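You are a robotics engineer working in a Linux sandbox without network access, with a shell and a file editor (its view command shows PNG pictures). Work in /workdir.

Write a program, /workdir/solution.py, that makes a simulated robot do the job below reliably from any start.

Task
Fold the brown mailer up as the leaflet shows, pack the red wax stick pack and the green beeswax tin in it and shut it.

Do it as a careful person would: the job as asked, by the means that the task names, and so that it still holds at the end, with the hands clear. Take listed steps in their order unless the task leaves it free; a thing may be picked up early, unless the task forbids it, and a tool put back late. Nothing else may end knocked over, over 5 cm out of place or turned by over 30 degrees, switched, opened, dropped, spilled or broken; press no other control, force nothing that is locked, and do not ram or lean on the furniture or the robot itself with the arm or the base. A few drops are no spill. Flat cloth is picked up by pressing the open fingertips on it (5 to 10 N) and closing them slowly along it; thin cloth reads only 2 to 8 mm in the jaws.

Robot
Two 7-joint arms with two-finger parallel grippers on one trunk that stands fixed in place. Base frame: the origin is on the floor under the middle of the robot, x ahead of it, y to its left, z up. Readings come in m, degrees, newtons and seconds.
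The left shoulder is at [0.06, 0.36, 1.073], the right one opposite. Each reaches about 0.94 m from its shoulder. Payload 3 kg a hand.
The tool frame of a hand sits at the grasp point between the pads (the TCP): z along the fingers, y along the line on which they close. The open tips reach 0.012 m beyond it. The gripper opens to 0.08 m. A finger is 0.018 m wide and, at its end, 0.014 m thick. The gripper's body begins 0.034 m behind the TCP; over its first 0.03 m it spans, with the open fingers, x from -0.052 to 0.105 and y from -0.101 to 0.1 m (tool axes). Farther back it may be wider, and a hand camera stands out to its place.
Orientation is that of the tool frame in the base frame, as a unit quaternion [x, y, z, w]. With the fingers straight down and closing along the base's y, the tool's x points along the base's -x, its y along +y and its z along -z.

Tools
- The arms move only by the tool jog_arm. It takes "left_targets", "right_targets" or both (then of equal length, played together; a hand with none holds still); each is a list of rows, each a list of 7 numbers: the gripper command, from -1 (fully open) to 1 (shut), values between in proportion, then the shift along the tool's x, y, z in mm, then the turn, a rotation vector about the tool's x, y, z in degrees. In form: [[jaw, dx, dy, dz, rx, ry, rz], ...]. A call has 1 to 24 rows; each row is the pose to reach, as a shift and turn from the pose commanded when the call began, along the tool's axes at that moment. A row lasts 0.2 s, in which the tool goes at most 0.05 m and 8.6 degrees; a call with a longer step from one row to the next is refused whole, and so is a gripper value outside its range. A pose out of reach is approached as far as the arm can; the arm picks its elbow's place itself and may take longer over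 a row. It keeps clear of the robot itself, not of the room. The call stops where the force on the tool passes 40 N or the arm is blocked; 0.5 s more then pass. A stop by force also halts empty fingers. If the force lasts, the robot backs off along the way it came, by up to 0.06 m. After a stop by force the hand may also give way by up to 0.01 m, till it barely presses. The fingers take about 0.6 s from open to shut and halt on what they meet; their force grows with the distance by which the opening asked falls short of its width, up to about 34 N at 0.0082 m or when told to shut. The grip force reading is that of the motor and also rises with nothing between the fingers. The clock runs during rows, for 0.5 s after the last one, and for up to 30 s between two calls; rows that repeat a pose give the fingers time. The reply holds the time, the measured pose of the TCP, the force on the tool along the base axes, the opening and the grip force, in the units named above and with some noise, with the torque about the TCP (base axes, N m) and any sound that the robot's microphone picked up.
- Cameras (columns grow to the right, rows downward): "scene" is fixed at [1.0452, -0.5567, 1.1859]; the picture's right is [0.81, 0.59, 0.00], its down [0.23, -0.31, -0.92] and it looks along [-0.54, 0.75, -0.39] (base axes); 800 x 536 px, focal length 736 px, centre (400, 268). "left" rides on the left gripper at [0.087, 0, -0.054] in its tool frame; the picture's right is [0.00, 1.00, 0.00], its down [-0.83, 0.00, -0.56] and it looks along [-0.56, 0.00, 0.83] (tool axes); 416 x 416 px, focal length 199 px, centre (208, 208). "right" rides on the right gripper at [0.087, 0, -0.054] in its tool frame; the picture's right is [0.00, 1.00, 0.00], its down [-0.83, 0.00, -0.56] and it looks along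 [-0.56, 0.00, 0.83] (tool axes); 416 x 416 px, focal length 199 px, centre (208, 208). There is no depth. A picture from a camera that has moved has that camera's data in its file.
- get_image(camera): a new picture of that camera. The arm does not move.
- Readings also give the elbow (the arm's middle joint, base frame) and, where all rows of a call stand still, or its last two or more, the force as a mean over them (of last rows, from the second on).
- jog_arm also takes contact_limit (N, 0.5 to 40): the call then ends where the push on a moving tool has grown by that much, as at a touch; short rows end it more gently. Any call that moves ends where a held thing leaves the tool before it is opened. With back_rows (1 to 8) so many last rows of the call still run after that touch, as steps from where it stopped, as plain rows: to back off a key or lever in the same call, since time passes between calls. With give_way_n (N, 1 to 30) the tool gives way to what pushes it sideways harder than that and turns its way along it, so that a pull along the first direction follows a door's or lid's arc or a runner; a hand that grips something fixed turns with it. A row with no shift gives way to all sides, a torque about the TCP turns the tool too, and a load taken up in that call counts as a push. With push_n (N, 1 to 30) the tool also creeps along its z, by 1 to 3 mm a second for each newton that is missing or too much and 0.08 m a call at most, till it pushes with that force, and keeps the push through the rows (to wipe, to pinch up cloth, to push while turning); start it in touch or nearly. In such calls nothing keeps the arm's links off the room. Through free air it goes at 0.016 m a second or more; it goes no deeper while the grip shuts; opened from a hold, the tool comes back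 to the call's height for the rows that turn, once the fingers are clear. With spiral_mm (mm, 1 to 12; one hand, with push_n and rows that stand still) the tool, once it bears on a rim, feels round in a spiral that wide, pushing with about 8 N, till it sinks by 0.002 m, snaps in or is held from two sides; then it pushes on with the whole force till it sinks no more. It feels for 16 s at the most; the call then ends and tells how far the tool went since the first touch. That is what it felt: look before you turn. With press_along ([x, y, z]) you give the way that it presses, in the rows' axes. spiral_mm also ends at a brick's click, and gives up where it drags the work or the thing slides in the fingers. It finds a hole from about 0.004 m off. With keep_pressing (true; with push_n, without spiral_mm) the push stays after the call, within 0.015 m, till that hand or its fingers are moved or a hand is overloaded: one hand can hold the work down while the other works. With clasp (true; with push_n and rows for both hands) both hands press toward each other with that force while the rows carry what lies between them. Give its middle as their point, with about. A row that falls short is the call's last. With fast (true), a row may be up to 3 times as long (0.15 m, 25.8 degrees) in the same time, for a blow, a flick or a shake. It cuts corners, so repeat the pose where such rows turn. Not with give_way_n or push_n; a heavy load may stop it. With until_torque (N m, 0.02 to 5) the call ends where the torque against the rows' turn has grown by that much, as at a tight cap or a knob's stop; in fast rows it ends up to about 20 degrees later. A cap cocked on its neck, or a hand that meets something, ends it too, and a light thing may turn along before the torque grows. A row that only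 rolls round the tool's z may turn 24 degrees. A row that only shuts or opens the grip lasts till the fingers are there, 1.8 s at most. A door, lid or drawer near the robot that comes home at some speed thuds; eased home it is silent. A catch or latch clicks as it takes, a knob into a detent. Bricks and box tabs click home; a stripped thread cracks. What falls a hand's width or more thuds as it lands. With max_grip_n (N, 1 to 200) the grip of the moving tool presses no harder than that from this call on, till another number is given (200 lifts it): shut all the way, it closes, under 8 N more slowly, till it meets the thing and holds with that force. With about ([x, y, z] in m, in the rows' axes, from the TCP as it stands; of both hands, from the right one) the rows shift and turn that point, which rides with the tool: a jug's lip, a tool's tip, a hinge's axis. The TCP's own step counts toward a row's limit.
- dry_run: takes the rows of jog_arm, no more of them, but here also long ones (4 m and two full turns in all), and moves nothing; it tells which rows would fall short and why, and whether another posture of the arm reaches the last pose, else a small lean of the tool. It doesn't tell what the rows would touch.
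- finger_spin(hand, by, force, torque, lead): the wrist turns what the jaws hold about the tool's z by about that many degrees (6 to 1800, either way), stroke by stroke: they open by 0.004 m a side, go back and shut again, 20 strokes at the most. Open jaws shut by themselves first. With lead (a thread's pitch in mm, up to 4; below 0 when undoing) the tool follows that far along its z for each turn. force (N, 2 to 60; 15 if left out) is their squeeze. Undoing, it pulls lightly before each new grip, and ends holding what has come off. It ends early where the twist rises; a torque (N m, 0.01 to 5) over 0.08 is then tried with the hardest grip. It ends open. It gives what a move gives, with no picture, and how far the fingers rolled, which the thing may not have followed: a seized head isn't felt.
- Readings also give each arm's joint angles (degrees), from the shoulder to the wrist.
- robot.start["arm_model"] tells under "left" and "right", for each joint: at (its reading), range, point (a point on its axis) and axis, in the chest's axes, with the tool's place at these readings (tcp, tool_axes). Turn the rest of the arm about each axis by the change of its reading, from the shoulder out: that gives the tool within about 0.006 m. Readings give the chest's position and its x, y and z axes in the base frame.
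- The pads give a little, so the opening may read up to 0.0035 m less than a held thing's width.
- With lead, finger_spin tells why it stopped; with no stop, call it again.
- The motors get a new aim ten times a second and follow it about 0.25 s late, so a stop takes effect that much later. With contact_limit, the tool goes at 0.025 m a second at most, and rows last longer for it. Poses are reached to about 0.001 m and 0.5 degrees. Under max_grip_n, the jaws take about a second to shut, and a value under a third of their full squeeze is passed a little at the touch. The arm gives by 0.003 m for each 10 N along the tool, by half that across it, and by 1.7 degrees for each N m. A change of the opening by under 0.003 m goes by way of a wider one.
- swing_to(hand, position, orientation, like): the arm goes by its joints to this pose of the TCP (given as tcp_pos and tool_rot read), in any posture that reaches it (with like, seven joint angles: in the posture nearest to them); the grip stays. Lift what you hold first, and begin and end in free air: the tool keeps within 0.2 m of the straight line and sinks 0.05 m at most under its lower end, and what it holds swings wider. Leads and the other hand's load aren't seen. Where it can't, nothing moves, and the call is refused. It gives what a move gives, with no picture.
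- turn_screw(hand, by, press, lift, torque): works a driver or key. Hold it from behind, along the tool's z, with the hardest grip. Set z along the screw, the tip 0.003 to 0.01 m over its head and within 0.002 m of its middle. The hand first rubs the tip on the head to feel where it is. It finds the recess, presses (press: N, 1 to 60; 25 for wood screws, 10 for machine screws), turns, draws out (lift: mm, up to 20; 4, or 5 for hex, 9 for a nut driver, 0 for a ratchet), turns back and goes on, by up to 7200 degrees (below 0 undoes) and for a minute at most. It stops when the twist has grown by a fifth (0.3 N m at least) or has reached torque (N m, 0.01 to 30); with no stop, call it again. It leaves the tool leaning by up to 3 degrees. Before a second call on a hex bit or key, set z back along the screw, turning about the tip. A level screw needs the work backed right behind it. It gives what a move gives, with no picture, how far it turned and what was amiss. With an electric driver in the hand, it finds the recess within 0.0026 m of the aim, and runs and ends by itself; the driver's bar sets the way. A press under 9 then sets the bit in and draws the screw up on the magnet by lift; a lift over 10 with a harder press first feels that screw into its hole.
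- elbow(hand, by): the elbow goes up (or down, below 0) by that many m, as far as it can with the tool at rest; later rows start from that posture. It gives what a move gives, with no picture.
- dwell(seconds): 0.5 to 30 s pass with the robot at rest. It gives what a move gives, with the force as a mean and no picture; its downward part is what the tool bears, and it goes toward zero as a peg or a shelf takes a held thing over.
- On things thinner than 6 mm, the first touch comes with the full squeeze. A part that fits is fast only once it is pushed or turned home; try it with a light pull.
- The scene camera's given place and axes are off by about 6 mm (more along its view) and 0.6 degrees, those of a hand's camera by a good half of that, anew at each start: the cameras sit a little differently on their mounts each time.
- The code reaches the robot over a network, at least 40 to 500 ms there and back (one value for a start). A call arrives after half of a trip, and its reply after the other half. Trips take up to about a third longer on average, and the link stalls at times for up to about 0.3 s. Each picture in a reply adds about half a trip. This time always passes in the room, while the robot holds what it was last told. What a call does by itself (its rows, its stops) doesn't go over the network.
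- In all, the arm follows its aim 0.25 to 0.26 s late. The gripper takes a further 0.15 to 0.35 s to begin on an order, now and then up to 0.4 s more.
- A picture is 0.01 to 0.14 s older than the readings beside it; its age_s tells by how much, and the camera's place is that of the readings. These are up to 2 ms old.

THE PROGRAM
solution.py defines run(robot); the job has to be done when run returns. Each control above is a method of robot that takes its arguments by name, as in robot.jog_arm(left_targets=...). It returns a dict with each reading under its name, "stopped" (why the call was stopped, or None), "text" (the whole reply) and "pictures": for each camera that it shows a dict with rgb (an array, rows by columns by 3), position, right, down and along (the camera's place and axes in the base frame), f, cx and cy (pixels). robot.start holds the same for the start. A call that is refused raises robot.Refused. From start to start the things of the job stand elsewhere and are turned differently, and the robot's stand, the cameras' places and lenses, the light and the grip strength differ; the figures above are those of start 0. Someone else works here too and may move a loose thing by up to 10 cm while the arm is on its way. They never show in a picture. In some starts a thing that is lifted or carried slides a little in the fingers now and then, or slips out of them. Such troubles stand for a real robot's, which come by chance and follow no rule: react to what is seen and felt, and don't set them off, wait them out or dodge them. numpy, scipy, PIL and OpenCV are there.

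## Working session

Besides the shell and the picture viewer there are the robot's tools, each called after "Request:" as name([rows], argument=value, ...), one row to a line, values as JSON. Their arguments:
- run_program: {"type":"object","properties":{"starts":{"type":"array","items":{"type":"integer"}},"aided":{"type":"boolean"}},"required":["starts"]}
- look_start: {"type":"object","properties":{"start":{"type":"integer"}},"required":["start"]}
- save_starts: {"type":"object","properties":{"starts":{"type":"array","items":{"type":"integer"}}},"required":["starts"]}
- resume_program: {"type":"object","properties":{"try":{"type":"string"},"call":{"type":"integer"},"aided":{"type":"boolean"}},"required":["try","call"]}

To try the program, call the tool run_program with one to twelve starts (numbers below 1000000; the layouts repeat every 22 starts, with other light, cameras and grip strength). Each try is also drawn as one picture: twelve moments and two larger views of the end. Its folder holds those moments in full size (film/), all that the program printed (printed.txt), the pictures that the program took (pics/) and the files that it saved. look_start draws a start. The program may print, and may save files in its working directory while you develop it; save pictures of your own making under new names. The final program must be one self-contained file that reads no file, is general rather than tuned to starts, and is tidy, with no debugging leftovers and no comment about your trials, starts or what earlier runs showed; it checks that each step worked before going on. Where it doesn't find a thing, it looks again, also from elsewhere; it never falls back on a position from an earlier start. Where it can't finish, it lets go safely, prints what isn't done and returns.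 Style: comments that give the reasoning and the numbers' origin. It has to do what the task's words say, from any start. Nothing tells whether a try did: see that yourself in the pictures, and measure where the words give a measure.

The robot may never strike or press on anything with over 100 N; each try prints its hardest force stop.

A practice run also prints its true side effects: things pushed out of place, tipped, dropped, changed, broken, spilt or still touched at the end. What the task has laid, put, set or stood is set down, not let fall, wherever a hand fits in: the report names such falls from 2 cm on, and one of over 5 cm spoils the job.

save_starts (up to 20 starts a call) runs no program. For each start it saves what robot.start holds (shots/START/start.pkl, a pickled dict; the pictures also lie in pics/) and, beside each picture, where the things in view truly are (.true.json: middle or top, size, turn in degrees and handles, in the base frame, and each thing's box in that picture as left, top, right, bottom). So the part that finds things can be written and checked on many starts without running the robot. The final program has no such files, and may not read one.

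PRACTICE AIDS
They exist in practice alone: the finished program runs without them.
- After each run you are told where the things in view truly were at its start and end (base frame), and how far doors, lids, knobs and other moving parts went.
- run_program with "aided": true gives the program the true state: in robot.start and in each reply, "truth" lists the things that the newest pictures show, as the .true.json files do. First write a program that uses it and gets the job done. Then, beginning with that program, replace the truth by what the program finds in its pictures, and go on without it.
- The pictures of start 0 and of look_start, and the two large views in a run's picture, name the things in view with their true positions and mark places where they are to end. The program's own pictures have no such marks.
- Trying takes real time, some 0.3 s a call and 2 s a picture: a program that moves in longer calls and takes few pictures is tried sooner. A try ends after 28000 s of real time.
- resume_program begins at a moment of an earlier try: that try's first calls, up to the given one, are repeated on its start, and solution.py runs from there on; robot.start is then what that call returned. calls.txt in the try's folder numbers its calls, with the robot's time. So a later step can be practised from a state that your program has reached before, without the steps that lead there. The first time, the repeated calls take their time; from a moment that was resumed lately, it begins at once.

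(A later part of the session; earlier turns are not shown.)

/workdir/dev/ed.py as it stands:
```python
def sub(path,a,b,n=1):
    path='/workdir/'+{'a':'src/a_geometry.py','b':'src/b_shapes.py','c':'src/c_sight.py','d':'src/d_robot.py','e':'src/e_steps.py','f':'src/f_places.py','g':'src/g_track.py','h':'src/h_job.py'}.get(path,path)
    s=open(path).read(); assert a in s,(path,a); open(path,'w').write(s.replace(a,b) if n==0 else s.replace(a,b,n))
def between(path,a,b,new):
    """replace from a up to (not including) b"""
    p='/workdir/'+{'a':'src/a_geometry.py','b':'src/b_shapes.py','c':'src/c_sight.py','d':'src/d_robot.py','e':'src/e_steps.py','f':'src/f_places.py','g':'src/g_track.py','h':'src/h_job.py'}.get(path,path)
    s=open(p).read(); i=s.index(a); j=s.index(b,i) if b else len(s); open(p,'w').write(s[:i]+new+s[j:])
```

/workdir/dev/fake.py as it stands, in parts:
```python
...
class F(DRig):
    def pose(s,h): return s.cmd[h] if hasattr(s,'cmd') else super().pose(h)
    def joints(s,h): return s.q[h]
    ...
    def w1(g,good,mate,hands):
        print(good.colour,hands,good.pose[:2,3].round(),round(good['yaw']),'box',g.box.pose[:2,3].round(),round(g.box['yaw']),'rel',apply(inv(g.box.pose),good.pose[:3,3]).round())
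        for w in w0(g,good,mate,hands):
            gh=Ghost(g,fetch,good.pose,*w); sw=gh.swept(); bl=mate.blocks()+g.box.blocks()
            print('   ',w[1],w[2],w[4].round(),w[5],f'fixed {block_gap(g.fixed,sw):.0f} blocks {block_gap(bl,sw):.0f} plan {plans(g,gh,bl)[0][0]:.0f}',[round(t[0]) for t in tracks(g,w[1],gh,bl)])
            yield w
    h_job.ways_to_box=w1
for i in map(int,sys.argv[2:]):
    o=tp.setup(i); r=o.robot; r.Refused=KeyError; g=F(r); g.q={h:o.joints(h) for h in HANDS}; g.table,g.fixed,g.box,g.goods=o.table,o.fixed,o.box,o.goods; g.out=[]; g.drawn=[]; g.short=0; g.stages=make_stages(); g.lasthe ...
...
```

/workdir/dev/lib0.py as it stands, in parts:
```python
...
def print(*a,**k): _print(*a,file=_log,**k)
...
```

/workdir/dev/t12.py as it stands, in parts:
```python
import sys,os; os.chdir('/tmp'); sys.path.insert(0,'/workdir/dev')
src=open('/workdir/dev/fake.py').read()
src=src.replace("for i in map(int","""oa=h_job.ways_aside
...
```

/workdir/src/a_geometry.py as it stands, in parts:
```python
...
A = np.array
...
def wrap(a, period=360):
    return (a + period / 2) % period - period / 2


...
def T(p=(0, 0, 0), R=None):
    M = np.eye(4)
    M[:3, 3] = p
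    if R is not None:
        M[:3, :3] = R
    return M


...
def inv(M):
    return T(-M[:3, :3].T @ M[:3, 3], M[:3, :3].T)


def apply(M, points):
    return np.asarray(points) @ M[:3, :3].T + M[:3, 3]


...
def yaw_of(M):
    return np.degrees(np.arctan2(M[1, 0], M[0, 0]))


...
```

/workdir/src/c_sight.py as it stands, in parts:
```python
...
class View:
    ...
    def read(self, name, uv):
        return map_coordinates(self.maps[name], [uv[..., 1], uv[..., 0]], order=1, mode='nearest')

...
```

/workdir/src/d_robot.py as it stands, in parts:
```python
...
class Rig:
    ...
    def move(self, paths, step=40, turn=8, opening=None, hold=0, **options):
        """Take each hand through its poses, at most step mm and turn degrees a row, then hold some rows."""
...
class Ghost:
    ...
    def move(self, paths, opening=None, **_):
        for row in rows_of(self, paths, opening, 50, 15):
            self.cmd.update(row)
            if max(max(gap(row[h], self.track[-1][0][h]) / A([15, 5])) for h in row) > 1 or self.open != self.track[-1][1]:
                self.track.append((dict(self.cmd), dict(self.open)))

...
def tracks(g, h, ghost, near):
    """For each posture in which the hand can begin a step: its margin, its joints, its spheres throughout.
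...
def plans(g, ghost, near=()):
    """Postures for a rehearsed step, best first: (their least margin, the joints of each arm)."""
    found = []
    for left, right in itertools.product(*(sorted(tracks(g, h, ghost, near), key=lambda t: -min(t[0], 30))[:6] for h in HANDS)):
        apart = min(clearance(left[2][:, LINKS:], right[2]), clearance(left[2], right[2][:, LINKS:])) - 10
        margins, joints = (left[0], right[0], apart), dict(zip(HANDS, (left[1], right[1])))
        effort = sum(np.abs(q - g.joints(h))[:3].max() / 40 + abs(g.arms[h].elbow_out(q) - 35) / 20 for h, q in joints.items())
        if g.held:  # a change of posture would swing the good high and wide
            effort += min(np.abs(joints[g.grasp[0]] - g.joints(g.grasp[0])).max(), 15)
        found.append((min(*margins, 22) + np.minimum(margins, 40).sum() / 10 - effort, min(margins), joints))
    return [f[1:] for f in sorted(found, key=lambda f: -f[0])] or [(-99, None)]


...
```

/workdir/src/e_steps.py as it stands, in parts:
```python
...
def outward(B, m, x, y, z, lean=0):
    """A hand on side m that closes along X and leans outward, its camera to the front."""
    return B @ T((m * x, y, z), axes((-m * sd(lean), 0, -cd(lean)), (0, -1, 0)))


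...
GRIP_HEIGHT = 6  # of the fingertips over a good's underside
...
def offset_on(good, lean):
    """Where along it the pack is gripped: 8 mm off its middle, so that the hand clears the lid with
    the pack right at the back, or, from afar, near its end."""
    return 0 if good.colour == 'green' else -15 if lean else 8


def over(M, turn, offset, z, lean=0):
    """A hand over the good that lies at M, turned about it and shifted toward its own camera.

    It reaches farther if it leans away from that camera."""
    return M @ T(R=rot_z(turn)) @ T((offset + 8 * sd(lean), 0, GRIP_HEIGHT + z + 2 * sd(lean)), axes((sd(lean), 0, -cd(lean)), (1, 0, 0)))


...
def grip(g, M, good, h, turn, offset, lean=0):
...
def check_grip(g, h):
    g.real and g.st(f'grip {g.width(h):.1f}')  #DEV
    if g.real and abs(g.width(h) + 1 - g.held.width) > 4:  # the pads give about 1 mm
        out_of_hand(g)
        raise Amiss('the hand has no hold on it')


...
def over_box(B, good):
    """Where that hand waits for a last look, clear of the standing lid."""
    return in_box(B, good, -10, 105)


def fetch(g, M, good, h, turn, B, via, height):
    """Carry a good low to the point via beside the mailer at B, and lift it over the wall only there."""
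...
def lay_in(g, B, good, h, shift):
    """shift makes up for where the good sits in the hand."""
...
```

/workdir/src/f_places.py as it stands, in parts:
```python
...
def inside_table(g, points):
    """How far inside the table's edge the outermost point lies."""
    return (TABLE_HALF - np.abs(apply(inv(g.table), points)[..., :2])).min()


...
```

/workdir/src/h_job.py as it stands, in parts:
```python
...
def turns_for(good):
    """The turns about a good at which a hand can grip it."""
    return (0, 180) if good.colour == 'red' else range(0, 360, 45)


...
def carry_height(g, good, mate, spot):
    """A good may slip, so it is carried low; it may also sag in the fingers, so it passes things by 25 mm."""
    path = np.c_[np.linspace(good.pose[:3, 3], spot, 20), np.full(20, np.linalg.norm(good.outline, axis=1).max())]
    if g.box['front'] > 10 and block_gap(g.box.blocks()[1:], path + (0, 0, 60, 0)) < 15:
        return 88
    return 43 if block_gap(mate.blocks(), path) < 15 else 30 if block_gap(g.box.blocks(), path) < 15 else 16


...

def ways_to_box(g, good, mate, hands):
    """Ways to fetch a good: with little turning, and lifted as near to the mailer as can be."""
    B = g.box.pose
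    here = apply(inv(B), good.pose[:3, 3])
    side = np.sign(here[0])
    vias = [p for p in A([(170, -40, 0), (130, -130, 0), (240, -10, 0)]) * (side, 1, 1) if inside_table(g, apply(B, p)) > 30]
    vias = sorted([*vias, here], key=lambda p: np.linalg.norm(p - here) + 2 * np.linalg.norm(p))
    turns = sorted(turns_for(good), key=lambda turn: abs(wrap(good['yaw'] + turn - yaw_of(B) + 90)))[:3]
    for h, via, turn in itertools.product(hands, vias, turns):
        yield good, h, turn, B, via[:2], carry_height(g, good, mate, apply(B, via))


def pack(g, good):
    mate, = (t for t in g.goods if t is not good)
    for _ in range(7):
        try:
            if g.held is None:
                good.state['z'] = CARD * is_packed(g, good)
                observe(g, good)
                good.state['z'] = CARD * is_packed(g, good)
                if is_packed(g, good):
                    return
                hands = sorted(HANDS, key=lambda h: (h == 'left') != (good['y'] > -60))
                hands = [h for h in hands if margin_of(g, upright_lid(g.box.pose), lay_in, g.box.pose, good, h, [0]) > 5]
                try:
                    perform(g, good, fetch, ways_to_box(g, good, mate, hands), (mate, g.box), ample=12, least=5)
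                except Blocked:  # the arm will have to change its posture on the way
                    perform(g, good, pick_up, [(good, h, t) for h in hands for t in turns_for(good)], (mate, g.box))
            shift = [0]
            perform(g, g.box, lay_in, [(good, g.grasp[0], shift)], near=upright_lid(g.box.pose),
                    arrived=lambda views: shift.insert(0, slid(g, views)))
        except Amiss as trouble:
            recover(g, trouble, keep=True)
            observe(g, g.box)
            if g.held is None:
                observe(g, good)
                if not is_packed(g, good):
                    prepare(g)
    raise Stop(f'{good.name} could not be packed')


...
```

```bash
cd /workdir; sed -n 1,30p src/e_steps.py; sed -n 488,663p src/e_steps.py; cat src/f_places.py
```

```text
from d_robot import *  #DEV


# ---------------------------------------------------------------------------------------------
# Hand poses at the mailer
# ---------------------------------------------------------------------------------------------

def facing(B, p, lean=0, cam=-1, edge=0):
    """A hand that closes along X, leans toward +Y and has its camera toward cam * Y.

    p is the middle between the tips or, with edge, their edge on the side edge * Y."""
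    R = axes((0, -sd(lean), -cd(lean)), (0, cam, 0))
    return B @ T(A(p, float) - R[:, 0] * 9 * edge * cam, R)


def outward(B, m, x, y, z, lean=0):
    """A hand on side m that closes along X and leans outward, its camera to the front."""
    return B @ T((m * x, y, z), axes((-m * sd(lean), 0, -cd(lean)), (0, -1, 0)))


def from_side(B, m, x, y, z, lean=62):
    """A hand that comes in low from side m and closes along Y, its camera on top."""
    return B @ T((m * x, y, z), axes((-m * sd(lean), 0, -cd(lean)), (0, 0, 1)))


def on_flap(B, m, x, y, z):
    """A hand over the side flap m that leans away from the box, to leave room for the other."""
    return facing(B @ T(R=rot_z(-90 * m)), (-m * y, x, z), 20, 1, 1)




# ---------------------------------------------------------------------------------------------
# Moving the mailer from B to B2
# ---------------------------------------------------------------------------------------------

def course(B, B2, bow, t):
    """The mailer's pose at the share t of its way, which bulges by the vector bow."""
    return T(bow * sd(180 * t)) @ lerp(B, B2, t)


def slide_blank(g, B, B2, bow, P, turns, sense):
    """Take the flat blank along between two shut hands, set in opposite corners of ear and side flap."""
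    def both(F, z, slack):
        poses = {}
        for h, m, turn in zip((P, other(P)), (-1, 1), turns):
            half = A([14, 9] if turn % 180 else [9, 14])  # of the two shut tips
            corner = (A([132, 53]) + half + slack) * (m, m * sense)
            poses[h] = F @ T((*corner, z), axes(DOWN, (cd(turn), sd(turn), 0)))
        return poses

    g.enter(both(B, 110, 9))
    g.move(both(B, 26, 9), opening=0, step=25)
    g.feel_down(both(B, 8, 9))
    g.move(both(B, 3, 9), step=1.5)
    for h, pose in both(B, 1.3, 9).items():
        g.settle(h, pose)
    low = {h: (g.cmd[h] - pose)[2, 3] for h, pose in both(B, 1.3, 9).items()}
    for t in np.linspace(0, 1, int(max(gap(B, B2) / A([22, 8]))) + 2):
        g.move({h: up(pose, low[h]) for h, pose in both(course(B, B2, bow, t), 1.3, .8).items()}, step=2.5, hold=1)
        g.st('slide')  #DEV
        for h in HANDS if g.real else ():  # keep the tips between the table and the card's top
            low[h] += .7 * (TABLE + 1.3 - g.pose(h)[2, 3])
    g.move(both(B2, 3, 6), step=3)
    g.move(both(B2, 110, 9))


def pinch_and_drag(g, h, grasp, clear, B, B2, bow):
    """grasp and clear are the hand's poses on a wall and off it, in the mailer's frame."""
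    g.enter({h: up(B @ clear, 60)})
    g.move({h: [B @ clear, B @ grasp]}, opening=36, step=25)
    g.move({h: g.cmd[h]}, opening=0, max_grip_n=20)
    g.move({h: [up(course(B, B2, bow, t) @ grasp, 1) for t in np.linspace(0, 1, 7)] + [B2 @ grasp]}, step=8, turn=3, hold=1)
    g.st('dragged')  #DEV
    g.move({h: g.cmd[h]}, opening=36, max_grip_n=200)
    g.move({h: [B2 @ clear, up(B2 @ clear, 60)]}, step=25)


def drag_by_front(g, B, B2, bow, h, m, a):
    """Pinch the front wall, which stands at the angle a, beside its notch."""
    grasp, clear = (T((25, -51.5 - r * cd(a), 1.5 + r * sd(a)), axes((0, cd(a), -sd(a)), (m, 0, 0))) for r in (40, 80))
    pinch_and_drag(g, h, grasp, clear, B, B2, bow)


def drag_by_side(g, B, B2, bow, h, m):
    pinch_and_drag(g, h, *(outward(np.eye(4), m, 85, -15, z) for z in (38, 80)), B, B2, bow)


# ---------------------------------------------------------------------------------------------
# The goods
# ---------------------------------------------------------------------------------------------

GRIP_HEIGHT = 6  # of the fingertips over a good's underside
LEAN = 32        # of a hand that has to reach far


def offset_on(good, lean):
    """Where along it the pack is gripped: 8 mm off its middle, so that the hand clears the lid with
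    the pack right at the back, or, from afar, near its end."""
    return 0 if good.colour == 'green' else -15 if lean else 8


def over(M, turn, offset, z, lean=0):
    """A hand over the good that lies at M, turned about it and shifted toward its own camera.

    It reaches farther if it leans away from that camera."""
    return M @ T(R=rot_z(turn)) @ T((offset + 8 * sd(lean), 0, GRIP_HEIGHT + z + 2 * sd(lean)), axes((sd(lean), 0, -cd(lean)), (1, 0, 0)))


def in_hand(g):
    """The good that is held, placed relative to where it was gripped."""
    good = copy.copy(g.held)
    good.state, good.ground = {}, g.pose(g.grasp[0]) @ g.grasp[1]
    return good


def out_of_hand(g):
    """Note that the good has left the hand; it will be sought under it."""
    g.held.put_at(in_hand(g).pose)
    g.held = None


def grip(g, M, good, h, turn, offset, lean=0):
    g.enter({h: over(M, turn, offset, 110, lean)})
    g.move({h: over(M, turn, offset, 34, lean)}, opening=good.width + 22)
    g.look()
    g.move({h: over(M, turn, offset, 22, lean)})
    g.move({h: over(M, turn, offset, 0, lean)}, step=4, hold=1, contact_limit=8)
    g.move({h: g.cmd[h]}, opening=0, max_grip_n=20)
    if g.real:
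        g.held, g.grasp = good, (h, inv(over(np.eye(4), turn, offset, 0, lean)))
        check_grip(g, h)


def check_grip(g, h):
    g.real and g.st(f'grip {g.width(h):.1f}')  #DEV
    if g.real and abs(g.width(h) + 1 - g.held.width) > 4:  # the pads give about 1 mm
        out_of_hand(g)
        raise Amiss('the hand has no hold on it')


def release(g, h, opening):
    g.move({h: g.cmd[h]}, opening=opening, hold=2, max_grip_n=200)
    if g.real:
        out_of_hand(g)


def set_aside(g, M, M2, good, h, turn, lean, height):
    """Carry a good from M to M2, no higher over the table than the things in between ask for."""
    offset = offset_on(good, lean)
    grip(g, M, good, h, turn, offset, lean)
    g.move({h: [over(F, turn, offset, z, lean) for F, z in ((M, height), (M2, height), (M2, 16))]}, step=20)
    with contextlib.suppress(Amiss):  # if it has slid in the fingers, it meets the table early
        g.move({h: over(M2, turn, offset, 0, lean)}, step=2, hold=1, contact_limit=6)
    check_grip(g, h)
    release(g, h, good.width + 20)
    g.move({h: over(M2, turn, offset, 110, lean)})


def pick_up(g, M, good, h, turn):
    offset = offset_on(good, 0)
    grip(g, M, good, h, turn, offset)
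    g.move({h: [over(M, turn, offset, z) for z in (9, 100)]}, step=25)
    check_grip(g, h)


def in_box(B, good, dy, dz):
    """The hand that lays the pack from front to back on the left, or the tin beside it.

    The palm keeps the tips 17 mm or more over the table, and the tin's finger has to end above the
    pack, so the goods are let go about 1 cm over the floor."""
    x, z, lean = (34, 17, -10) if good.colour == 'red' else (-21, 22.5, 0)
    return outward(B, -1, x, dy - 6, z + dz, lean)


def over_box(B, good):
    """Where that hand waits for a last look, clear of the standing lid."""
    return in_box(B, good, -10, 105)


def fetch(g, M, good, h, turn, B, via, height):
    """Carry a good low to the point via beside the mailer at B, and lift it over the wall only there."""
    offset = offset_on(good, 0)
    grip(g, M, good, h, turn, offset)
    beside = [outward(B, 1, *via, z) for z in (GRIP_HEIGHT + height, 100)]
    g.move({h: [over(M, turn, offset, height), *beside, over_box(B, good)]}, step=25)
    check_grip(g, h)


def lay_in(g, B, good, h, shift):
    """shift makes up for where the good sits in the hand."""
    def at(dz):
        return in_box(B, good, shift[0], dz)

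    g.enter({h: over_box(B, good)})
    check_grip(g, h)
    g.move({h: at(70)}, step=25)
    try:
        g.move({h: at(0)}, step=6, hold=1, contact_limit=6)
    except Amiss:
        # Low in the box it has met the floor or the other good, and may stay there.
        if g.pose(h)[2, 3] > at(20)[2, 3] or g.width(h) < good.width - 5:
            raise
    g.st('down')  #DEV
    release(g, h, good.width + 7.5)
    g.move({h: [at(70), at(110)]}, step=20)
from e_steps import *  #DEV


# ---------------------------------------------------------------------------------------------
# Where on the table each stage is done
# ---------------------------------------------------------------------------------------------

AMPLE = 16  # a margin, as tracks() counts it, beyond which no better way is sought
EITHER_HAND = [(h,) for h in HANDS]
OWN_SIDE = [('left', -1), ('right', 1)]
ANY_SIDE = OWN_SIDE + [(h, -m) for h, m in OWN_SIDE]


def upright_lid(B):
    return [(B @ T((0, 55, 81)), A([128, 6, 81])), (B @ T((0, 57, 190)), A([72, 8, 26]))]


class Fold:
    """A step with the ways in which it can be done, the angles it should leave, and the least that will do."""

    def __init__(self, name, step, ways, leaves, least):
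        self.name, self.step, self.ways, self.leaves, self.least = name, step, ways, leaves, least
        self.zones = {}  # for each way what the hands sweep and where they press down, in the mailer's frame
        self.way = None  # the best one at the place chosen

    def near(self, B):
        """The blocks that the arms' links have to keep off, with the mailer at B."""
        return upright_lid(B) if self.step in (crease_front, fold_ear, roll_side, fold_wing) else []

    def zone(self, g, way):
        if way not in self.zones:
            ghost = Ghost(g, self.step, np.eye(4), *way)
            self.zones[way] = ghost.swept(), A(ghost.pressed)
        return self.zones[way]


class Stage:
    """Folds that are made at one place.

    easy: the pose (x, y, yaw) at which the arms reach them best, as they do at its mirror image.
    scale: how far from it the reach gets poor."""

    def __init__(self, easy, scale, folds, shape={}):
        self.easy, self.scale, self.folds = A(easy), A(scale), folds
        self.shape, self.place = shape, None  # the mailer's angles when the stage begins, and its pose

    def leaves(self):
        return self.shape | {k: a for fold in self.folds for k, a in fold.leaves.items()}

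    def strike_off(self):
        self.shape = self.shape | self.folds.pop(0).leaves

    def split(self, n):
        """Keep the first n folds, and give a new stage with the others."""
        self.folds, others = self.folds[:n], self.folds[n:]
        return Stage(self.easy, self.scale, others, self.leaves())

    def strain(self, x, y, yaw):
        return min(np.linalg.norm((A(p) - self.easy) / self.scale) for p in ((x, y, yaw), (x, -y, -180 - yaw)))


def make_stages():
    """The leaflet's order: front and back wall, ears, side walls, and after the goods wings and lid."""
    stages = [
        Stage((530, -20, -48), (110, 140, 28), [
            Fold('the front wall', start_front, EITHER_HAND, {'front': 70}, {'front': 60})]),
        Stage((490, -20, -50), (90, 130, 14), [
            Fold('the back wall', start_back, EITHER_HAND, {'tilt': 37, 'back': 0}, {}),
            Fold('the back wall', raise_back, [(h, m, cam) for cam in (1, -1) for h, m in ANY_SIDE], {'tilt': 0, 'back': 68}, {'back': 48}),
            Fold('the back wall', crease_back, ANY_SIDE, {'back': 88, ('ear', -1, 1): -17, ('ear', 1, 1): -17}, {'back': 76})]),
        Stage((590, -30, -84), (80, 140, 20), [
            Fold('the front wall', crease_front, OWN_SIDE[::-1], {'front': 88, ('ear', -1, -1): -14, ('ear', 1, -1): -14}, {'front': 78}),
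            *(Fold(f'the {h} {wall} ear', fold_ear, [(h, m, end)], {('ear', m, end): 90, wall: 82}, {('ear', m, end): 65})
              for h, m in OWN_SIDE[::-1] for end, wall in ((1, 'back'), (-1, 'front'))),
            Fold('the front and back wall', square_walls, OWN_SIDE, {'front': 87, 'back': 87}, {'front': 78, 'back': 80}),
            *(Fold(f'the {h} side wall', roll_side, [(h, m, h == 'right')], {(part, m): 90 for part in ('outer', 'top', 'inner')},
                   {('outer', m): 80, ('top', m): 70}) for h, m in OWN_SIDE)]),
        Stage((560, -30, -86), (90, 140, 20), [
            *(Fold(f'the {h} wing', fold_wing, [(h, m)], {('wing', m): 100}, {('wing', m): 80}) for h, m in OWN_SIDE[::-1]),
            Fold('the lid', shut_lid, OWN_SIDE[::-1], {'lid': 90, 'tuck': 90}, {'lid': 84, 'tuck': 75})])]
    for before, stage in zip(stages, stages[1:]):
        stage.shape = before.leaves()
    return stages


def inside_table(g, points):
    """How far inside the table's edge the outermost point lies."""
    return (TABLE_HALF - np.abs(apply(inv(g.table), points)[..., :2])).min()


def outline_balls(shape, radius=0):
    """Small spheres along the edges of the mailer with these angles, in its own frame."""
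    box = Mailer('')
    box.state.update(shape)
    points = np.vstack([apply(inv(box.pose) @ F, np.c_[p, np.zeros(len(p))])
                        for F, outline, _ in box.slabs().values() for p in [np.vstack([rim(outline, 25)[0], outline])]])
    return np.c_[points, np.full(len(points), radius)]


def clear_ways(g, fold, B):
    """The ways that keep 8 mm off the leaflet and the furniture and press 25 mm inside the table's edge."""
    return [way for way in fold.ways for swept, pressed in [fold.zone(g, way)]
            if inside_table(g, apply(B, pressed)) > 25 and block_gap(g.fixed, carried(B, swept)) > 8]


def rate(g, stage, B, beat=-100):
    """The least margin of a stage's folds at B, each made in its best way, and those ways."""
    least, chosen = 99, []
    for fold in stage.folds:
        best = -99, fold.ways[0]
        for way in clear_ways(g, fold, B):
            best = max(best, (margin_of(g, fold.near(B), fold.step, B, *way), way), key=lambda b: b[0])
            if best[0] >= AMPLE:
                break
        least = min(least, best[0])
        chosen.append(best[1])
        g.rated.append(round(best[0]))  #DEV
        if least <= beat:
            break
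    return least, chosen


def find_place(g, stage, here):
    """Choose the stage's place: here if that will do, else the most easily reached one that is clear."""
    outline, base = outline_balls(stage.shape), grid((-88, 88), (-51, 51))
    g.rated = []  #DEV
    (best, ways), place, tried = rate(g, stage, here), here, []
    g.note('   here', np.round([*here[:2, 3], yaw_of(here)]), g.rated)  #DEV
    spots = itertools.product(range(380, 760, 15), range(-240, 241, 15), range(-170, -9, 5))
    for spot in sorted(spots, key=lambda p: stage.strain(*p) + abs(p[2] - yaw_of(here)) / 90):
        if best >= 13 or len(tried) == (6 if best > 8 else 14) or stage.strain(*spot) > 3:
            break
        B = on_table(*spot)
        if any(np.linalg.norm((A(spot) - p) / (45, 45, 9)) < 1 for p in tried) or inside_table(g, apply(B, base)) < 15:
            continue
        if block_gap(g.fixed, carried(B, outline)) < 15 or not all(clear_ways(g, fold, B) for fold in stage.folds):
            continue
        tried.append(spot)
        g.rated = []  #DEV
        margin, its_ways = rate(g, stage, B, best)
        g.note('   spot', spot, round(stage.strain(*spot), 1), g.rated)  #DEV
        if margin > best:
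            best, place, ways = margin, B, its_ways
    stage.place = place
    for fold, way in zip(stage.folds, ways):
        fold.way = way
    return best


def plan_places(g):
    """Give each stage a place. One that no single place suits is split where the mailer lies flat on its base."""
    here, i = g.box.pose, 0
    while i < len(g.stages):
        stage = g.stages[i]
        n = (len(stage.folds) + 1) // 2
        may_split = stage is not g.stages[-1] and n < len(stage.folds) and not stage.folds[n - 1].leaves.get('tilt')
        if stage.place is None and find_place(g, stage, here) < 6 and may_split:
            g.stages.insert(i + 1, stage.split(n))
            stage.place = None
        else:
            here, i = stage.place, i + 1


def fence(leaflet, table):
    """Blocks round the leaflet's board and stand, and round what may stand beside and behind the table."""
    return [(leaflet @ T(R=rot_x(LEAFLET_SLOPE)) @ T((0, 154, -3)), A([212, 156, 4])),
            (leaflet @ T((0, 62, 0)), A([212, 62, 8])),
            (leaflet @ T((0, 90, 100)), A([212, 35, 100])),
            (table @ T((TABLE_HALF[0] + 235, 240, 0)), A([200, 300, 115])),
            (table @ T((0, TABLE_HALF[1] + 90, 0)), A([900, 100, 900]))]
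```

```bash
cd /workdir/dev; cat ed.py; grep -n "def grid" -A6 ../src/a_geometry.py; python3 - <<'E'
from ed import *
sub('e','''    beside = [outward(B, 1, *via, z) for z in (GRIP_HEIGHT + height, 100)]
    g.move({h: [over(M, turn, offset, height), *beside, over_box(B, good)]}, step=25)
''','''    low, high = over(M, turn, offset, height), outward(B, 1, *via, 100)
    g.move({h: [low, T((*high[:2, 3], low[2, 3]), low[:3, :3]), high, over_box(B, good)]}, step=25)
''')
sub('h','''    side = np.sign(here[0])
    vias = [p for p in A([(170, -40, 0), (130, -130, 0), (240, -10, 0)]) * (side, 1, 1) if inside_table(g, apply(B, p)) > 30]
''','''    vias = A([(190, -50, 0), (130, -130, 0), (215, -20, 0), (245, 0, 0), (250, 40, 0), (260, 90, 0)]) * (np.sign(here[0]), 1, 1)
    vias = [p for p in vias if inside_table(g, apply(B, p)) > 25]
''')
sub('h','ample=12, least=5','ample=10, least=5')
E
export OMP_NUM_THREADS=1; (WAYS=1 timeout 250 python3 fake.py q 2 11 > /tmp/w1.txt 2>&1 &  WAYS=1 timeout 250 python3 fake.py q 13 17 18 > /tmp/w2.txt 2>&1; wait); cat /tmp/w1.txt /tmp/w2.txt | cut -c1-200
```

```text
def sub(path,a,b,n=1):
    path='/workdir/'+{'a':'src/a_geometry.py','b':'src/b_shapes.py','c':'src/c_sight.py','d':'src/d_robot.py','e':'src/e_steps.py','f':'src/f_places.py','g':'src/g_track.py','h':'src/h_job.py'}.get(path,path)
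    s=open(path).read(); assert a in s,(path,a); open(path,'w').write(s.replace(a,b) if n==0 else s.replace(a,b,n))
def between(path,a,b,new):
    """replace from a up to (not including) b"""
    p='/workdir/'+{'a':'src/a_geometry.py','b':'src/b_shapes.py','c':'src/c_sight.py','d':'src/d_robot.py','e':'src/e_steps.py','f':'src/f_places.py','g':'src/g_track.py','h':'src/h_job.py'}.get(path,path)
    s=open(p).read(); i=s.index(a); j=s.index(b,i) if b else len(s); open(p,'w').write(s[:i]+new+s[j:])
118:def grid(xs, ys, z=0.0):
119-    X, Y = np.meshgrid(xs, ys, indexing='ij')
120-    return np.stack([X, Y, np.full(X.shape, float(z))], -1)
121-
122-
123-def clearance(a, b):
124-    """Least gap between two sets of spheres (rows x, y, z, radius)."""
red ['left', 'right'] [509. 257.] 48 box [560. -90.] -75 rel [-348.   41.    0.]
    left 180 [-190.  -50.] 16 fixed 75 blocks 18 plan 17 [33, 2]
green ['right', 'left'] [ 662. -275.] 3 box [560. -90.] -75 rel [205.  51.   0.]
    right 180 [205.  51.] 16 fixed 133 blocks -26 plan 22 [36, 36, 36, 35, 36, 11, 36, 36, 19, 35, 11]
    right 225 [205.  51.] 16 fixed 134 blocks -8 plan 22 [36, 36, 36, 36, 35, 36, 11, 35, 36, 5, 35, 11]
    right 135 [205.  51.] 16 fixed 100 blocks -14 plan 22 [36, 36, 36, 35, 36, 11, 36, 36, 19, 35, 11]
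    left 180 [205.  51.] 16 fixed 133 blocks -26 plan -99 []
    left 225 [205.  51.] 16 fixed 134 blocks -8 plan -99 []
    left 135 [205.  51.] 16 fixed 100 blocks -14 plan -99 []
2 1 1 stfr29 seas38 g(47,13,476,24) drbyfr22* stba27 raba22 crba30 drbyfr22* crfr25 foea23 foea22 foea14 foea10 sqwa34 rosi15 rosi30 drbysi17* fe17 lain14 SW77z574 SW77z204 piup22 lain14 SW228z350 fow
red ['right', 'left'] [ 673. -287.] -23 box [590.  30.] -95 rel [308. 110.   0.]
    right 180 [215. -20.] 16 fixed 13 blocks 14 plan 17 [5, 32, 32, 32, 32, 32, 11, -13, 4, 9, 11]
green ['left', 'right'] [777. 209.] 98 box [590.  30.] -95 rel [-195.  170.    0.]
    left 90 [-195.  170.] 16 fixed -1 blocks -15 plan 11 [11, 11, 11, 11, 11, 6, -1, 11, 11, 6]
    left 45 [-195.  170.] 16 fixed 30 blocks -15 plan 11 [11, 11, 11, 11, 11, 11, 6, 10, 11, 6]
    left 135 [-195.  170.] 16 fixed 4 blocks -15 plan 11 [11, 11, 11, 11, 11, 6, 0, 11, 11, 6]
    left 90 [-190.  -50.] 16 fixed -1 blocks -27 plan 22 [28, 28, 28, 24, 23, 6, -2, 12, 21, 6]
    left 45 [-190.  -50.] 16 fixed 30 blocks -13 plan 22 [28, 28, 28, 28, 24, 23, 6, 9, 20, 6]
    left 135 [-190.  -50.] 16 fixed 15 blocks -6 plan 22 [19, 5, 28, 0, 23, 0, 0, 5, 0, 0]
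    left 90 [-130. -130.] 88 fixed -1 blocks -16 plan 22 [36, 40, 30, 24, 23, 6, -2, 12, 21, 6]
    left 45 [-130. -130.] 88 fixed 30 blocks -15 plan 22 [34, 34, 34, 30, 24, 23, 6, 9, 20, 6]
    left 135 [-130. -130.] 88 fixed 15 blocks -15 plan 22 [13, 30, 23, 0]
    right 90 [-195.  170.] 16 fixed -1 blocks -15 plan -99 []
    right 45 [-195.  170.] 16 fixed 30 blocks -15 plan -99 []
    right 135 [-195.  170.] 16 fixed 4 blocks -15 plan -99 []
    right 90 [-190.  -50.] 16 fixed -1 blocks -27 plan -99 []
    right 45 [-190.  -50.] 16 fixed 30 blocks -13 plan -99 []
    right 135 [-190.  -50.] 16 fixed 15 blocks -6 plan -99 []
    right 90 [-130. -130.] 88 fixed -1 blocks -16 plan -99 []
    right 45 [-130. -130.] 88 fixed 30 blocks -15 plan -99 []
    right 135 [-130. -130.] 88 fixed 15 blocks -15 plan -99 []
11 1 1 seas48 r(17,17,355,36) seas22 g(38,14,443,14) slbl17* stfr29 drbyfr22* stba27 raba26 crba40 drbyfr22* crfr23 foea21 foea17 foea22 drbyfr19* foea22 sqwa40 rosi30 rosi23 fe17 lain14 piup22 lain14
red ['left', 'right'] [789. 171.] -45 box [560.  30.] -105 rel [-196.  185.    0.]
    left 180 [-196.  185.] 16 fixed 11 blocks -18 plan 8 [8, 8, 8, 8, 8, 8, 5, 2, 8, 5]
    left 0 [-196.  185.] 16 fixed -17 blocks -18 plan -99 []
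    left 180 [-130. -130.] 88 fixed 11 blocks -13 plan 17 [17, 17, 17, 17, 17, 15, 5, 2, 10, 5]
    left 0 [-130. -130.] 88 fixed -2 blocks -16 plan -99 []
    right 180 [-196.  185.] 16 fixed 11 blocks -18 plan -99 []
    right 0 [-196.  185.] 16 fixed -17 blocks -18 plan -99 []
    right 180 [-130. -130.] 88 fixed 11 blocks -13 plan -99 []
    right 0 [-130. -130.] 88 fixed -2 blocks -16 plan -99 []
green ['right', 'left'] [ 669. -253.] -4 box [560.  30.] -105 rel [245. 179.   0.]
    right 180 [245. 179.] 16 fixed 36 blocks -16 plan 18 [18, 18, 18, 18, 18, 10, -2, 11, 18, 10]
    right 135 [245. 179.] 16 fixed 21 blocks -16 plan 18 [18, 18, 18, 18, 18, 10, 4, 14, 18, 10]
    right 225 [245. 179.] 16 fixed 30 blocks -16 plan 18 [18, 18, 18, 18, 18, 10, 8, 17, 10]
    right 180 [190. -50.] 16 fixed 36 blocks -4 plan 18 [39, 43, 34, 34, 31, 10, -2, 11, 18, 10]
    right 135 [190. -50.] 16 fixed 21 blocks -8 plan 18 [6, 32]
    right 225 [190. -50.] 16 fixed 30 blocks 19 plan 18 [-14, 37, 42, 33, 34, 31, 10, 9, 18, 10]
13 1 1 seas17 r(46,15,192,33) seas49 g(21,21,360,80) slbl36* stfr26 drbyfr22* stba27 raba26 crba40 drbyfr22* crfr36 foea17 foea11 foea19 foea22 sqwa40 rosi30 rosi28 piup17 lain14 SW56z274 fe18 lain14 
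red ['right', 'left'] [ 803. -233.] -153 box [575. -60.] -75 rel [226. 175.   0.]
    right 0 [226. 175.] 16 fixed 91 blocks -26 plan 10 [10, 10, 10, 10, 10, 10, 5, 0, 10, 10, 5]
    right 180 [226. 175.] 16 fixed 67 blocks -26 plan -99 []
    right 0 [260.  90.] 43 fixed 91 blocks -12 plan 22 [25, 25, 25, 25, 22, 25, 5, 0, 12, 20, 5]
    right 180 [260.  90.] 43 fixed 78 blocks -12 plan -99 []
    right 0 [250.  40.] 43 fixed 91 blocks -1 plan 22 [35, 35, 35, 33, 22, 30, 5, 0, 12, 20, 5]
    right 180 [250.  40.] 43 fixed 78 blocks -1 plan -99 []
    left 0 [226. 175.] 16 fixed 91 blocks -26 plan -99 []
    left 180 [226. 175.] 16 fixed 67 blocks -26 plan -99 []
    left 0 [260.  90.] 43 fixed 91 blocks -12 plan -99 []
    left 180 [260.  90.] 43 fixed 78 blocks -12 plan -99 []
    left 0 [250.  40.] 43 fixed 91 blocks -1 plan -99 []
    left 180 [250.  40.] 43 fixed 78 blocks -1 plan -99 []
green ['right', 'left'] [ 746. -357.] -9 box [575. -60.] -75 rel [331.  88.   0.]
    right 225 [250.  40.] 16 fixed 152 blocks 7 plan 22 [44, 44, 44, 44, 29, 44, 8, 21, 38, -12, 29, 8]
17 1 1 slbl18* seas22 g(23,23,474,30) seas27 r(16,16,145,103) slbl22* seas22 r(95,20,47,95) stfr28 drbyfr22* stba24 raba25 crba39 drbyfr22* crfr27 foea26 foea22 foea18 foea21 sqwa29 rosi30 rosi30 piup
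red ['left', 'right'] [629. 250.] 172 box [590. -30.] -80 rel [-269.   87.    0.]
    left 0 [-190.  -50.] 16 fixed 33 blocks 18 plan 17 [50, 50, 50, 49, 38, 46, 12, -3, 5, 8]
green ['right', 'left'] [ 703. -270.] -131 box [590. -30.] -80 rel [256.  70.   0.]
    right 315 [256.  70.] 16 fixed 137 blocks -2 plan 22 [36, 36, 36, 32, 36, 9, 15, 28, -12, 32, 9]
    right 0 [256.  70.] 16 fixed 131 blocks -2 plan 22 [36, 36, 36, 36, 32, 36, 9, 7, 25, 32, 9]
    right 270 [256.  70.] 16 fixed 114 blocks -2 plan 22 [36, 36, 36, 32, 36, 9, 22, 31, 4, 32, 9]
    right 315 [250.  40.] 16 fixed 137 blocks 7 plan 22 [44, 44, 44, 32, 44, 9, 15, 28, -12, 32, 9]
18 1 1 stfr29 seas13 g(34,16,457,38) drbyfr13* stba27 raba26 crba40 drbyfr22* crfr32 foea30 foea22 foea26 foea22 sqwa40 rosi30 rosi30 fe17 lain14 fe22 lain14 fowi14 fowi14 shli50 short 0 8s
```

```bash
cd /workdir/dev; python3 - <<'E'
from ed import *
between('e','def fetch(','def lay_in(','''def fetch(g, M, good, h, turn, B, via, corner, height):
    """Carry a good low as far as via, and lift it only there to take it round by corner over the mailer at B.

    With the tips 130 mm up, the palm passes over the wings of the standing lid."""
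    offset = offset_on(good, 0)
    grip(g, M, good, h, turn, offset)
    low = over(M, turn, offset, height)
    there = [T(apply(B, (*via, z)), low[:3, :3]) for z in (GRIP_HEIGHT + height, 130)]
    g.move({h: [low, *there, outward(B, 1, *corner, 130), over_box(B, good)]}, step=25)
    check_grip(g, h)


''')
between('h','def ways_to_box(','def pack(','''def ways_to_box(g, good, mate, hands):
    """Ways to fetch a good: with little turning, and lifted as near to the mailer as can be."""
    B = g.box.pose
    here = apply(inv(B), good.pose[:3, 3])
    corner = A([195 * np.sign(here[0]), -35, 0] if here[1] > -100 else [np.clip(here[0], -100, 100), -130, 0])
    vias = [p for p in np.linspace(corner, here, 4)[:-1] if inside_table(g, apply(B, p)) > 30] + [here]
    turns = sorted(turns_for(good), key=lambda turn: abs(wrap(good['yaw'] + turn - yaw_of(B) + 90)))[:4]
    for h, via, turn in itertools.product(hands, vias, turns):
        yield good, h, turn, B, via[:2], corner[:2], carry_height(g, good, mate, apply(B, via))


''')
sub('d','''            effort += min(np.abs(joints[g.grasp[0]] - g.joints(g.grasp[0])).max(), 15)
''','''            effort += 15 * (np.abs(joints[g.grasp[0]] - g.joints(g.grasp[0])).max() > 1)
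''')
sub('dev/fake.py',"w[4].round(),w[5],","w[4].round(),w[6],")
E
time ./F $(seq 0 21)
```

```text
0 seas17 r(50,16,141,53) seas16 g(22,22,28,142)** foea19 sqwa16 drbysi16* fe16 lain14 fe16 lain14 fowi14 fowi14  8s
1* seas17 g(20,20,395,128) seas17 r(21,14,29,66)* drbyfr17* stba19* lain14 lain14 fowi14 fowi14  8s
3 r(22,16,46,29) g(77,18,25,38)** foea18 foea15* fe13 lain14 lain14 fowi14 fowi14  8s
2 g(47,13,476,24)** foea14 foea10 rosi15 drbysi17* fe17 lain14 SW77z573 SW77z204 lain14 fowi14 fowi14 short 83 11s
4 seas16 r(68,66,28,36) seas16 g(163,163,29,38)* raba16* foea19 foea12 fe17 lain14 fe17 lain14 fowi14 fowi14  9s
TROUBLE the mailer is out of reach
5 seas16 r(21,21,190,33) seas16 g(20,17,26,22) drbyfr16* crba17* !-85 r(19,19,108,31)** lain14 lain14 fowi14 fowi14  12s
TROUBLE the mailer is out of reach
6 seas18 r(22,22,32,40) seas18 g(23,23,32,126)* crba19* foea18 foea18 !-93** fe19 lain14 fe14 lain14 fowi14 fowi14  15s
8 seas16 r(22,17,81,31) seas16 g(100,100,28,30)** foea18 foea19 fe17 lain14 fe17 lain14 fowi14 fowi14  7s
7 seas17 r(35,14,90,32) g(17,17,95,30)** foea19* foea19 drbysi17* fe12 lain14 lain14 fowi14 fowi14  22s
9 seas16 r(32,16,118,83) seas16 g(23,16,29,30)** foea16 fe17 lain14 fe17 lain14 fowi14 fowi14  7s
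11 r(17,17,355,36) g(38,14,443,14) slbl17*** foea17 drbyfr19* fe17 lain14 lain14 fowi14 fowi14  14s
10* r(20,20,33,31) g(84,19,29,54)* foea12** lain14 lain14 fowi14 fowi14  16s
TROUBLE the mailer is out of reach
12 seas16 r(22,22,249,30) drbyfr17** !-81 fe17 lain14 fe17 lain14 fowi14 fowi14  9s
13 seas17 r(46,15,192,33) g(21,21,360,80)*** foea17 foea11 foea19 fe11 lain14 fe16 lain14 fowi14 fowi14  12s
14 stfr15 r(25,25,392,44) g(24,17,73,40)** crfr16 foea14 fe16 lain14 fe16 lain14 fowi14 fowi14  7s
16 seas17 r(29,18,103,53) g(16,16,177,14)** foea14 foea10 rosi16 drbysi17* fe17 lain14 lain14 fowi14 fowi14  12s
15 r(12,12,244,33) g(29,14,259,38)** crfr11 foea19 foea6 foea9* rosi18* lain14 fe15 lain14 fowi14 fowi14  18s
18 seas13 g(34,16,457,38) drbyfr13** fe17 lain14 lain14 fowi14 fowi14  7s
17 slbl18* g(23,23,474,30) r(16,16,145,103)* r(95,20,47,95)** foea18 lain14 lain14 fowi14 fowi14  9s
TROUBLE the mailer is out of reach
19* seas17 g(142,80,23,30)* seas19 r(21,18,9,24)** !-84 fe17 lain14 fe17 lain14 fowi14 fowi14  9s
20 r(45,15,420,122) seas18 g(15,14,64,32)** foea19 foea12 fe12 lain12 SW41z542 SW41z564 SW82z204 fe12 lain12 fowi14 fowi14  9s
21 r(20,20,424,63) g(50,20,44,96) slbl13* stfr17* crfr17 foea13** fe18 lain14 fe18 lain14 fowi14 fowi14  24s
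real	2m20.918s
user	4m14.278s
sys	0m1.922s
```

```bash
cd /workdir/dev; cat > /tmp/pl.py <<'E'
import sys
sys.argv=['x','q']+sys.argv[1:]
src=open('/workdir/dev/fake.py').read()
hook='''
p0=h_job.plans
def p1(g,gh,near=()):
    r=p0(g,gh,near)
    if g.held:
        h=g.grasp[0]
        print('held',h,g.joints(h).round(),g.arms[h].range.round().tolist())
        for hh in HANDS:
            for t in tracks(g,hh,gh,near): print('    ',hh,round(t[0]),t[1].round())
        print('  plans',[(round(m),j[h].round().tolist()) for m,j in r[:3]])
    return r
h_job.plans=p1
'''
exec(src.replace("for i in map(int,sys.argv[2:]):",hook+"for i in map(int,sys.argv[2:]):"))
E
export OMP_NUM_THREADS=1; python3 /tmp/pl.py 2 20 | cut -c1-260
```

```text
held left [ 164.  -62. -111.   96.  -62.   79.   91.] [[-164.0, 164.0], [-99.0, 99.0], [-164.0, 164.0], [6.0, 163.0], [-164.0, 164.0], [-33.0, 179.0], [-209.0, 119.0]]
     left 14 [ -2.  51.  56.  96. -49.  70.  85.]
     left 14 [ -9.  62.  68.  95. -61.  79.  91.]
     left 14 [  9.  41.  40.  98. -34.  63.  78.]
     left 13 [-12.  73.  79.  94. -73.  88.  94.]
     left 14 [ 27.  35.  18.  99. -18.  58.  69.]
     left 11 [-13.  85.  88.  94. -84.  98.  95.]
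     right 17 [-116.   60.  123.  154.  -48.   76.  -13.]
  plans [(14, [9.0, 41.0, 40.0, 98.0, -34.0, 63.0, 78.0]), (14, [-2.0, 51.0, 56.0, 96.0, -49.0, 70.0, 85.0]), (14, [27.0, 35.0, 18.0, 99.0, -18.0, 58.0, 69.0])]
held right [-35.  35.  62. 125. -45.  47.  42.] [[-164.0, 164.0], [-99.0, 99.0], [-164.0, 164.0], [6.0, 163.0], [-164.0, 164.0], [-33.0, 179.0], [-209.0, 119.0]]
     left 22 [-101.   84.  117.  152.  -63.   97.   -1.]
     right 14 [-35.  35.  62. 125. -45.  47.  42.]
     right 14 [-40.  44.  69. 124. -54.  52.  47.]
     right 14 [-45.  57.  77. 122. -66.  63.  53.]
     right 14 [-30.  30.  56. 126. -38.  43.  38.]
     right 14 [-48.  71.  84. 122. -77.  75.  56.]
     right 14 [ -5.  20.  31. 127. -17.  37.  23.]
     right 14 [-48.  85.  90. 121. -86.  87.  58.]
     right 14 [ 140.  -44. -111.  124.  -54.   52.   47.]
     right 14 [ 135.  -57. -103.  122.  -66.   63.   53.]
     right 0 [ 150.  -30. -124.  126.  -38.   43.   38.]
     right 14 [132. -71. -96. 122. -77.  75.  56.]
     right 14 [132. -85. -90. 121. -86.  87.  58.]
  plans [(14, [-35.0, 35.0, 62.0, 125.0, -45.0, 47.0, 42.0]), (14, [-40.0, 44.0, 69.0, 124.0, -54.0, 52.0, 47.0]), (14, [-30.0, 30.0, 56.0, 126.0, -38.0, 43.0, 38.0])]
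2 1 1 stfr29 seas38 g(47,13,476,24) drbyfr22* stba27 raba22 crba30 drbyfr22* crfr25 foea23 foea22 foea14 foea10 sqwa34 rosi15 rosi30 drbysi17* fe17 lain14 SW77z573 SW77z204 fe22 lain14 fowi14 fowi14 shli50 short 83 11s
held right [ 157.  -56. -116.  106.  -59.   50.   86.] [[-164.0, 164.0], [-99.0, 99.0], [-164.0, 164.0], [6.0, 163.0], [-164.0, 164.0], [-33.0, 179.0], [-209.0, 119.0]]
     left 12 [-36. -41.  38. 157.  28.  61. -75.]
     right -2 [ 157.  -56. -116.  106.  -59.   50.   86.]
     right 14 [-19.  50.  58. 107. -51.  45.  82.]
     right 11 [-26.  61.  69. 106. -65.  54.  89.]
     right 14 [ -7.  39.  42. 109. -32.  37.  72.]
     right 9 [-30.  74.  78. 105. -77.  65.  92.]
     right 14 [ 14.  31.  20. 111.  -7.  32.  56.]
     right 9 [-31.  86.  86. 104. -88.  76.  93.]
     right 4 [ 154.  -61. -111.  106.  -65.   54.   89.]
     right 9 [ 150.  -74. -102.  105.  -77.   65.   92.]
     right 9 [149. -86. -94. 104. -88.  76.  93.]
  plans [(12, [-7.0, 39.0, 42.0, 109.0, -32.0, 37.0, 72.0]), (12, [-19.0, 50.0, 58.0, 107.0, -51.0, 45.0, 82.0]), (12, [14.0, 31.0, 20.0, 111.0, -7.0, 32.0, 56.0])]
held right [-25.  48.  63. 110. -53.  57.  83.] [[-164.0, 164.0], [-99.0, 99.0], [-164.0, 164.0], [6.0, 163.0], [-164.0, 164.0], [-33.0, 179.0], [-209.0, 119.0]]
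     left 12 [-36. -41.  38. 157.  28.  61. -75.]
     right 14 [-25.  48.  63. 110. -53.  57.  83.]
     right 14 [-24.  47.  62. 110. -51.  56.  82.]
     right 14 [-30.  59.  72. 109. -64.  66.  88.]
     right 14 [-12.  36.  47. 112. -35.  47.  74.]
     right 14 [-34.  72.  81. 108. -75.  76.  91.]
     right 14 [ 10.  27.  22. 114. -15.  42.  61.]
     right 12 [-35.  85.  89. 108. -86.  87.  93.]
     right -2 [ 156.  -47. -118.  110.  -51.   56.   82.]
     right 13 [ 150.  -59. -108.  109.  -64.   66.   88.]
     right 14 [146. -72. -99. 108. -75.  76.  91.]
     right 12 [145. -85. -91. 108. -86.  87.  93.]
  plans [(12, [-25.0, 48.0, 63.0, 110.0, -53.0, 57.0, 83.0]), (12, [-24.0, 47.0, 62.0, 110.0, -51.0, 56.0, 82.0]), (12, [-12.0, 36.0, 47.0, 112.0, -35.0, 47.0, 74.0])]
20 1 1 seas22 r(45,15,420,122) stfr29 seas18 g(15,14,64,32) drbyfr22* stba20 raba27 crba42 drbyfr22* crfr43 foea19 foea12 foea22 foea22 sqwa50 rosi30 rosi27 fe12 lain12 SW41z542 SW41z564 SW82z204 fe12 lain12 fowi14 fowi14 shli50 short 0 10s
```

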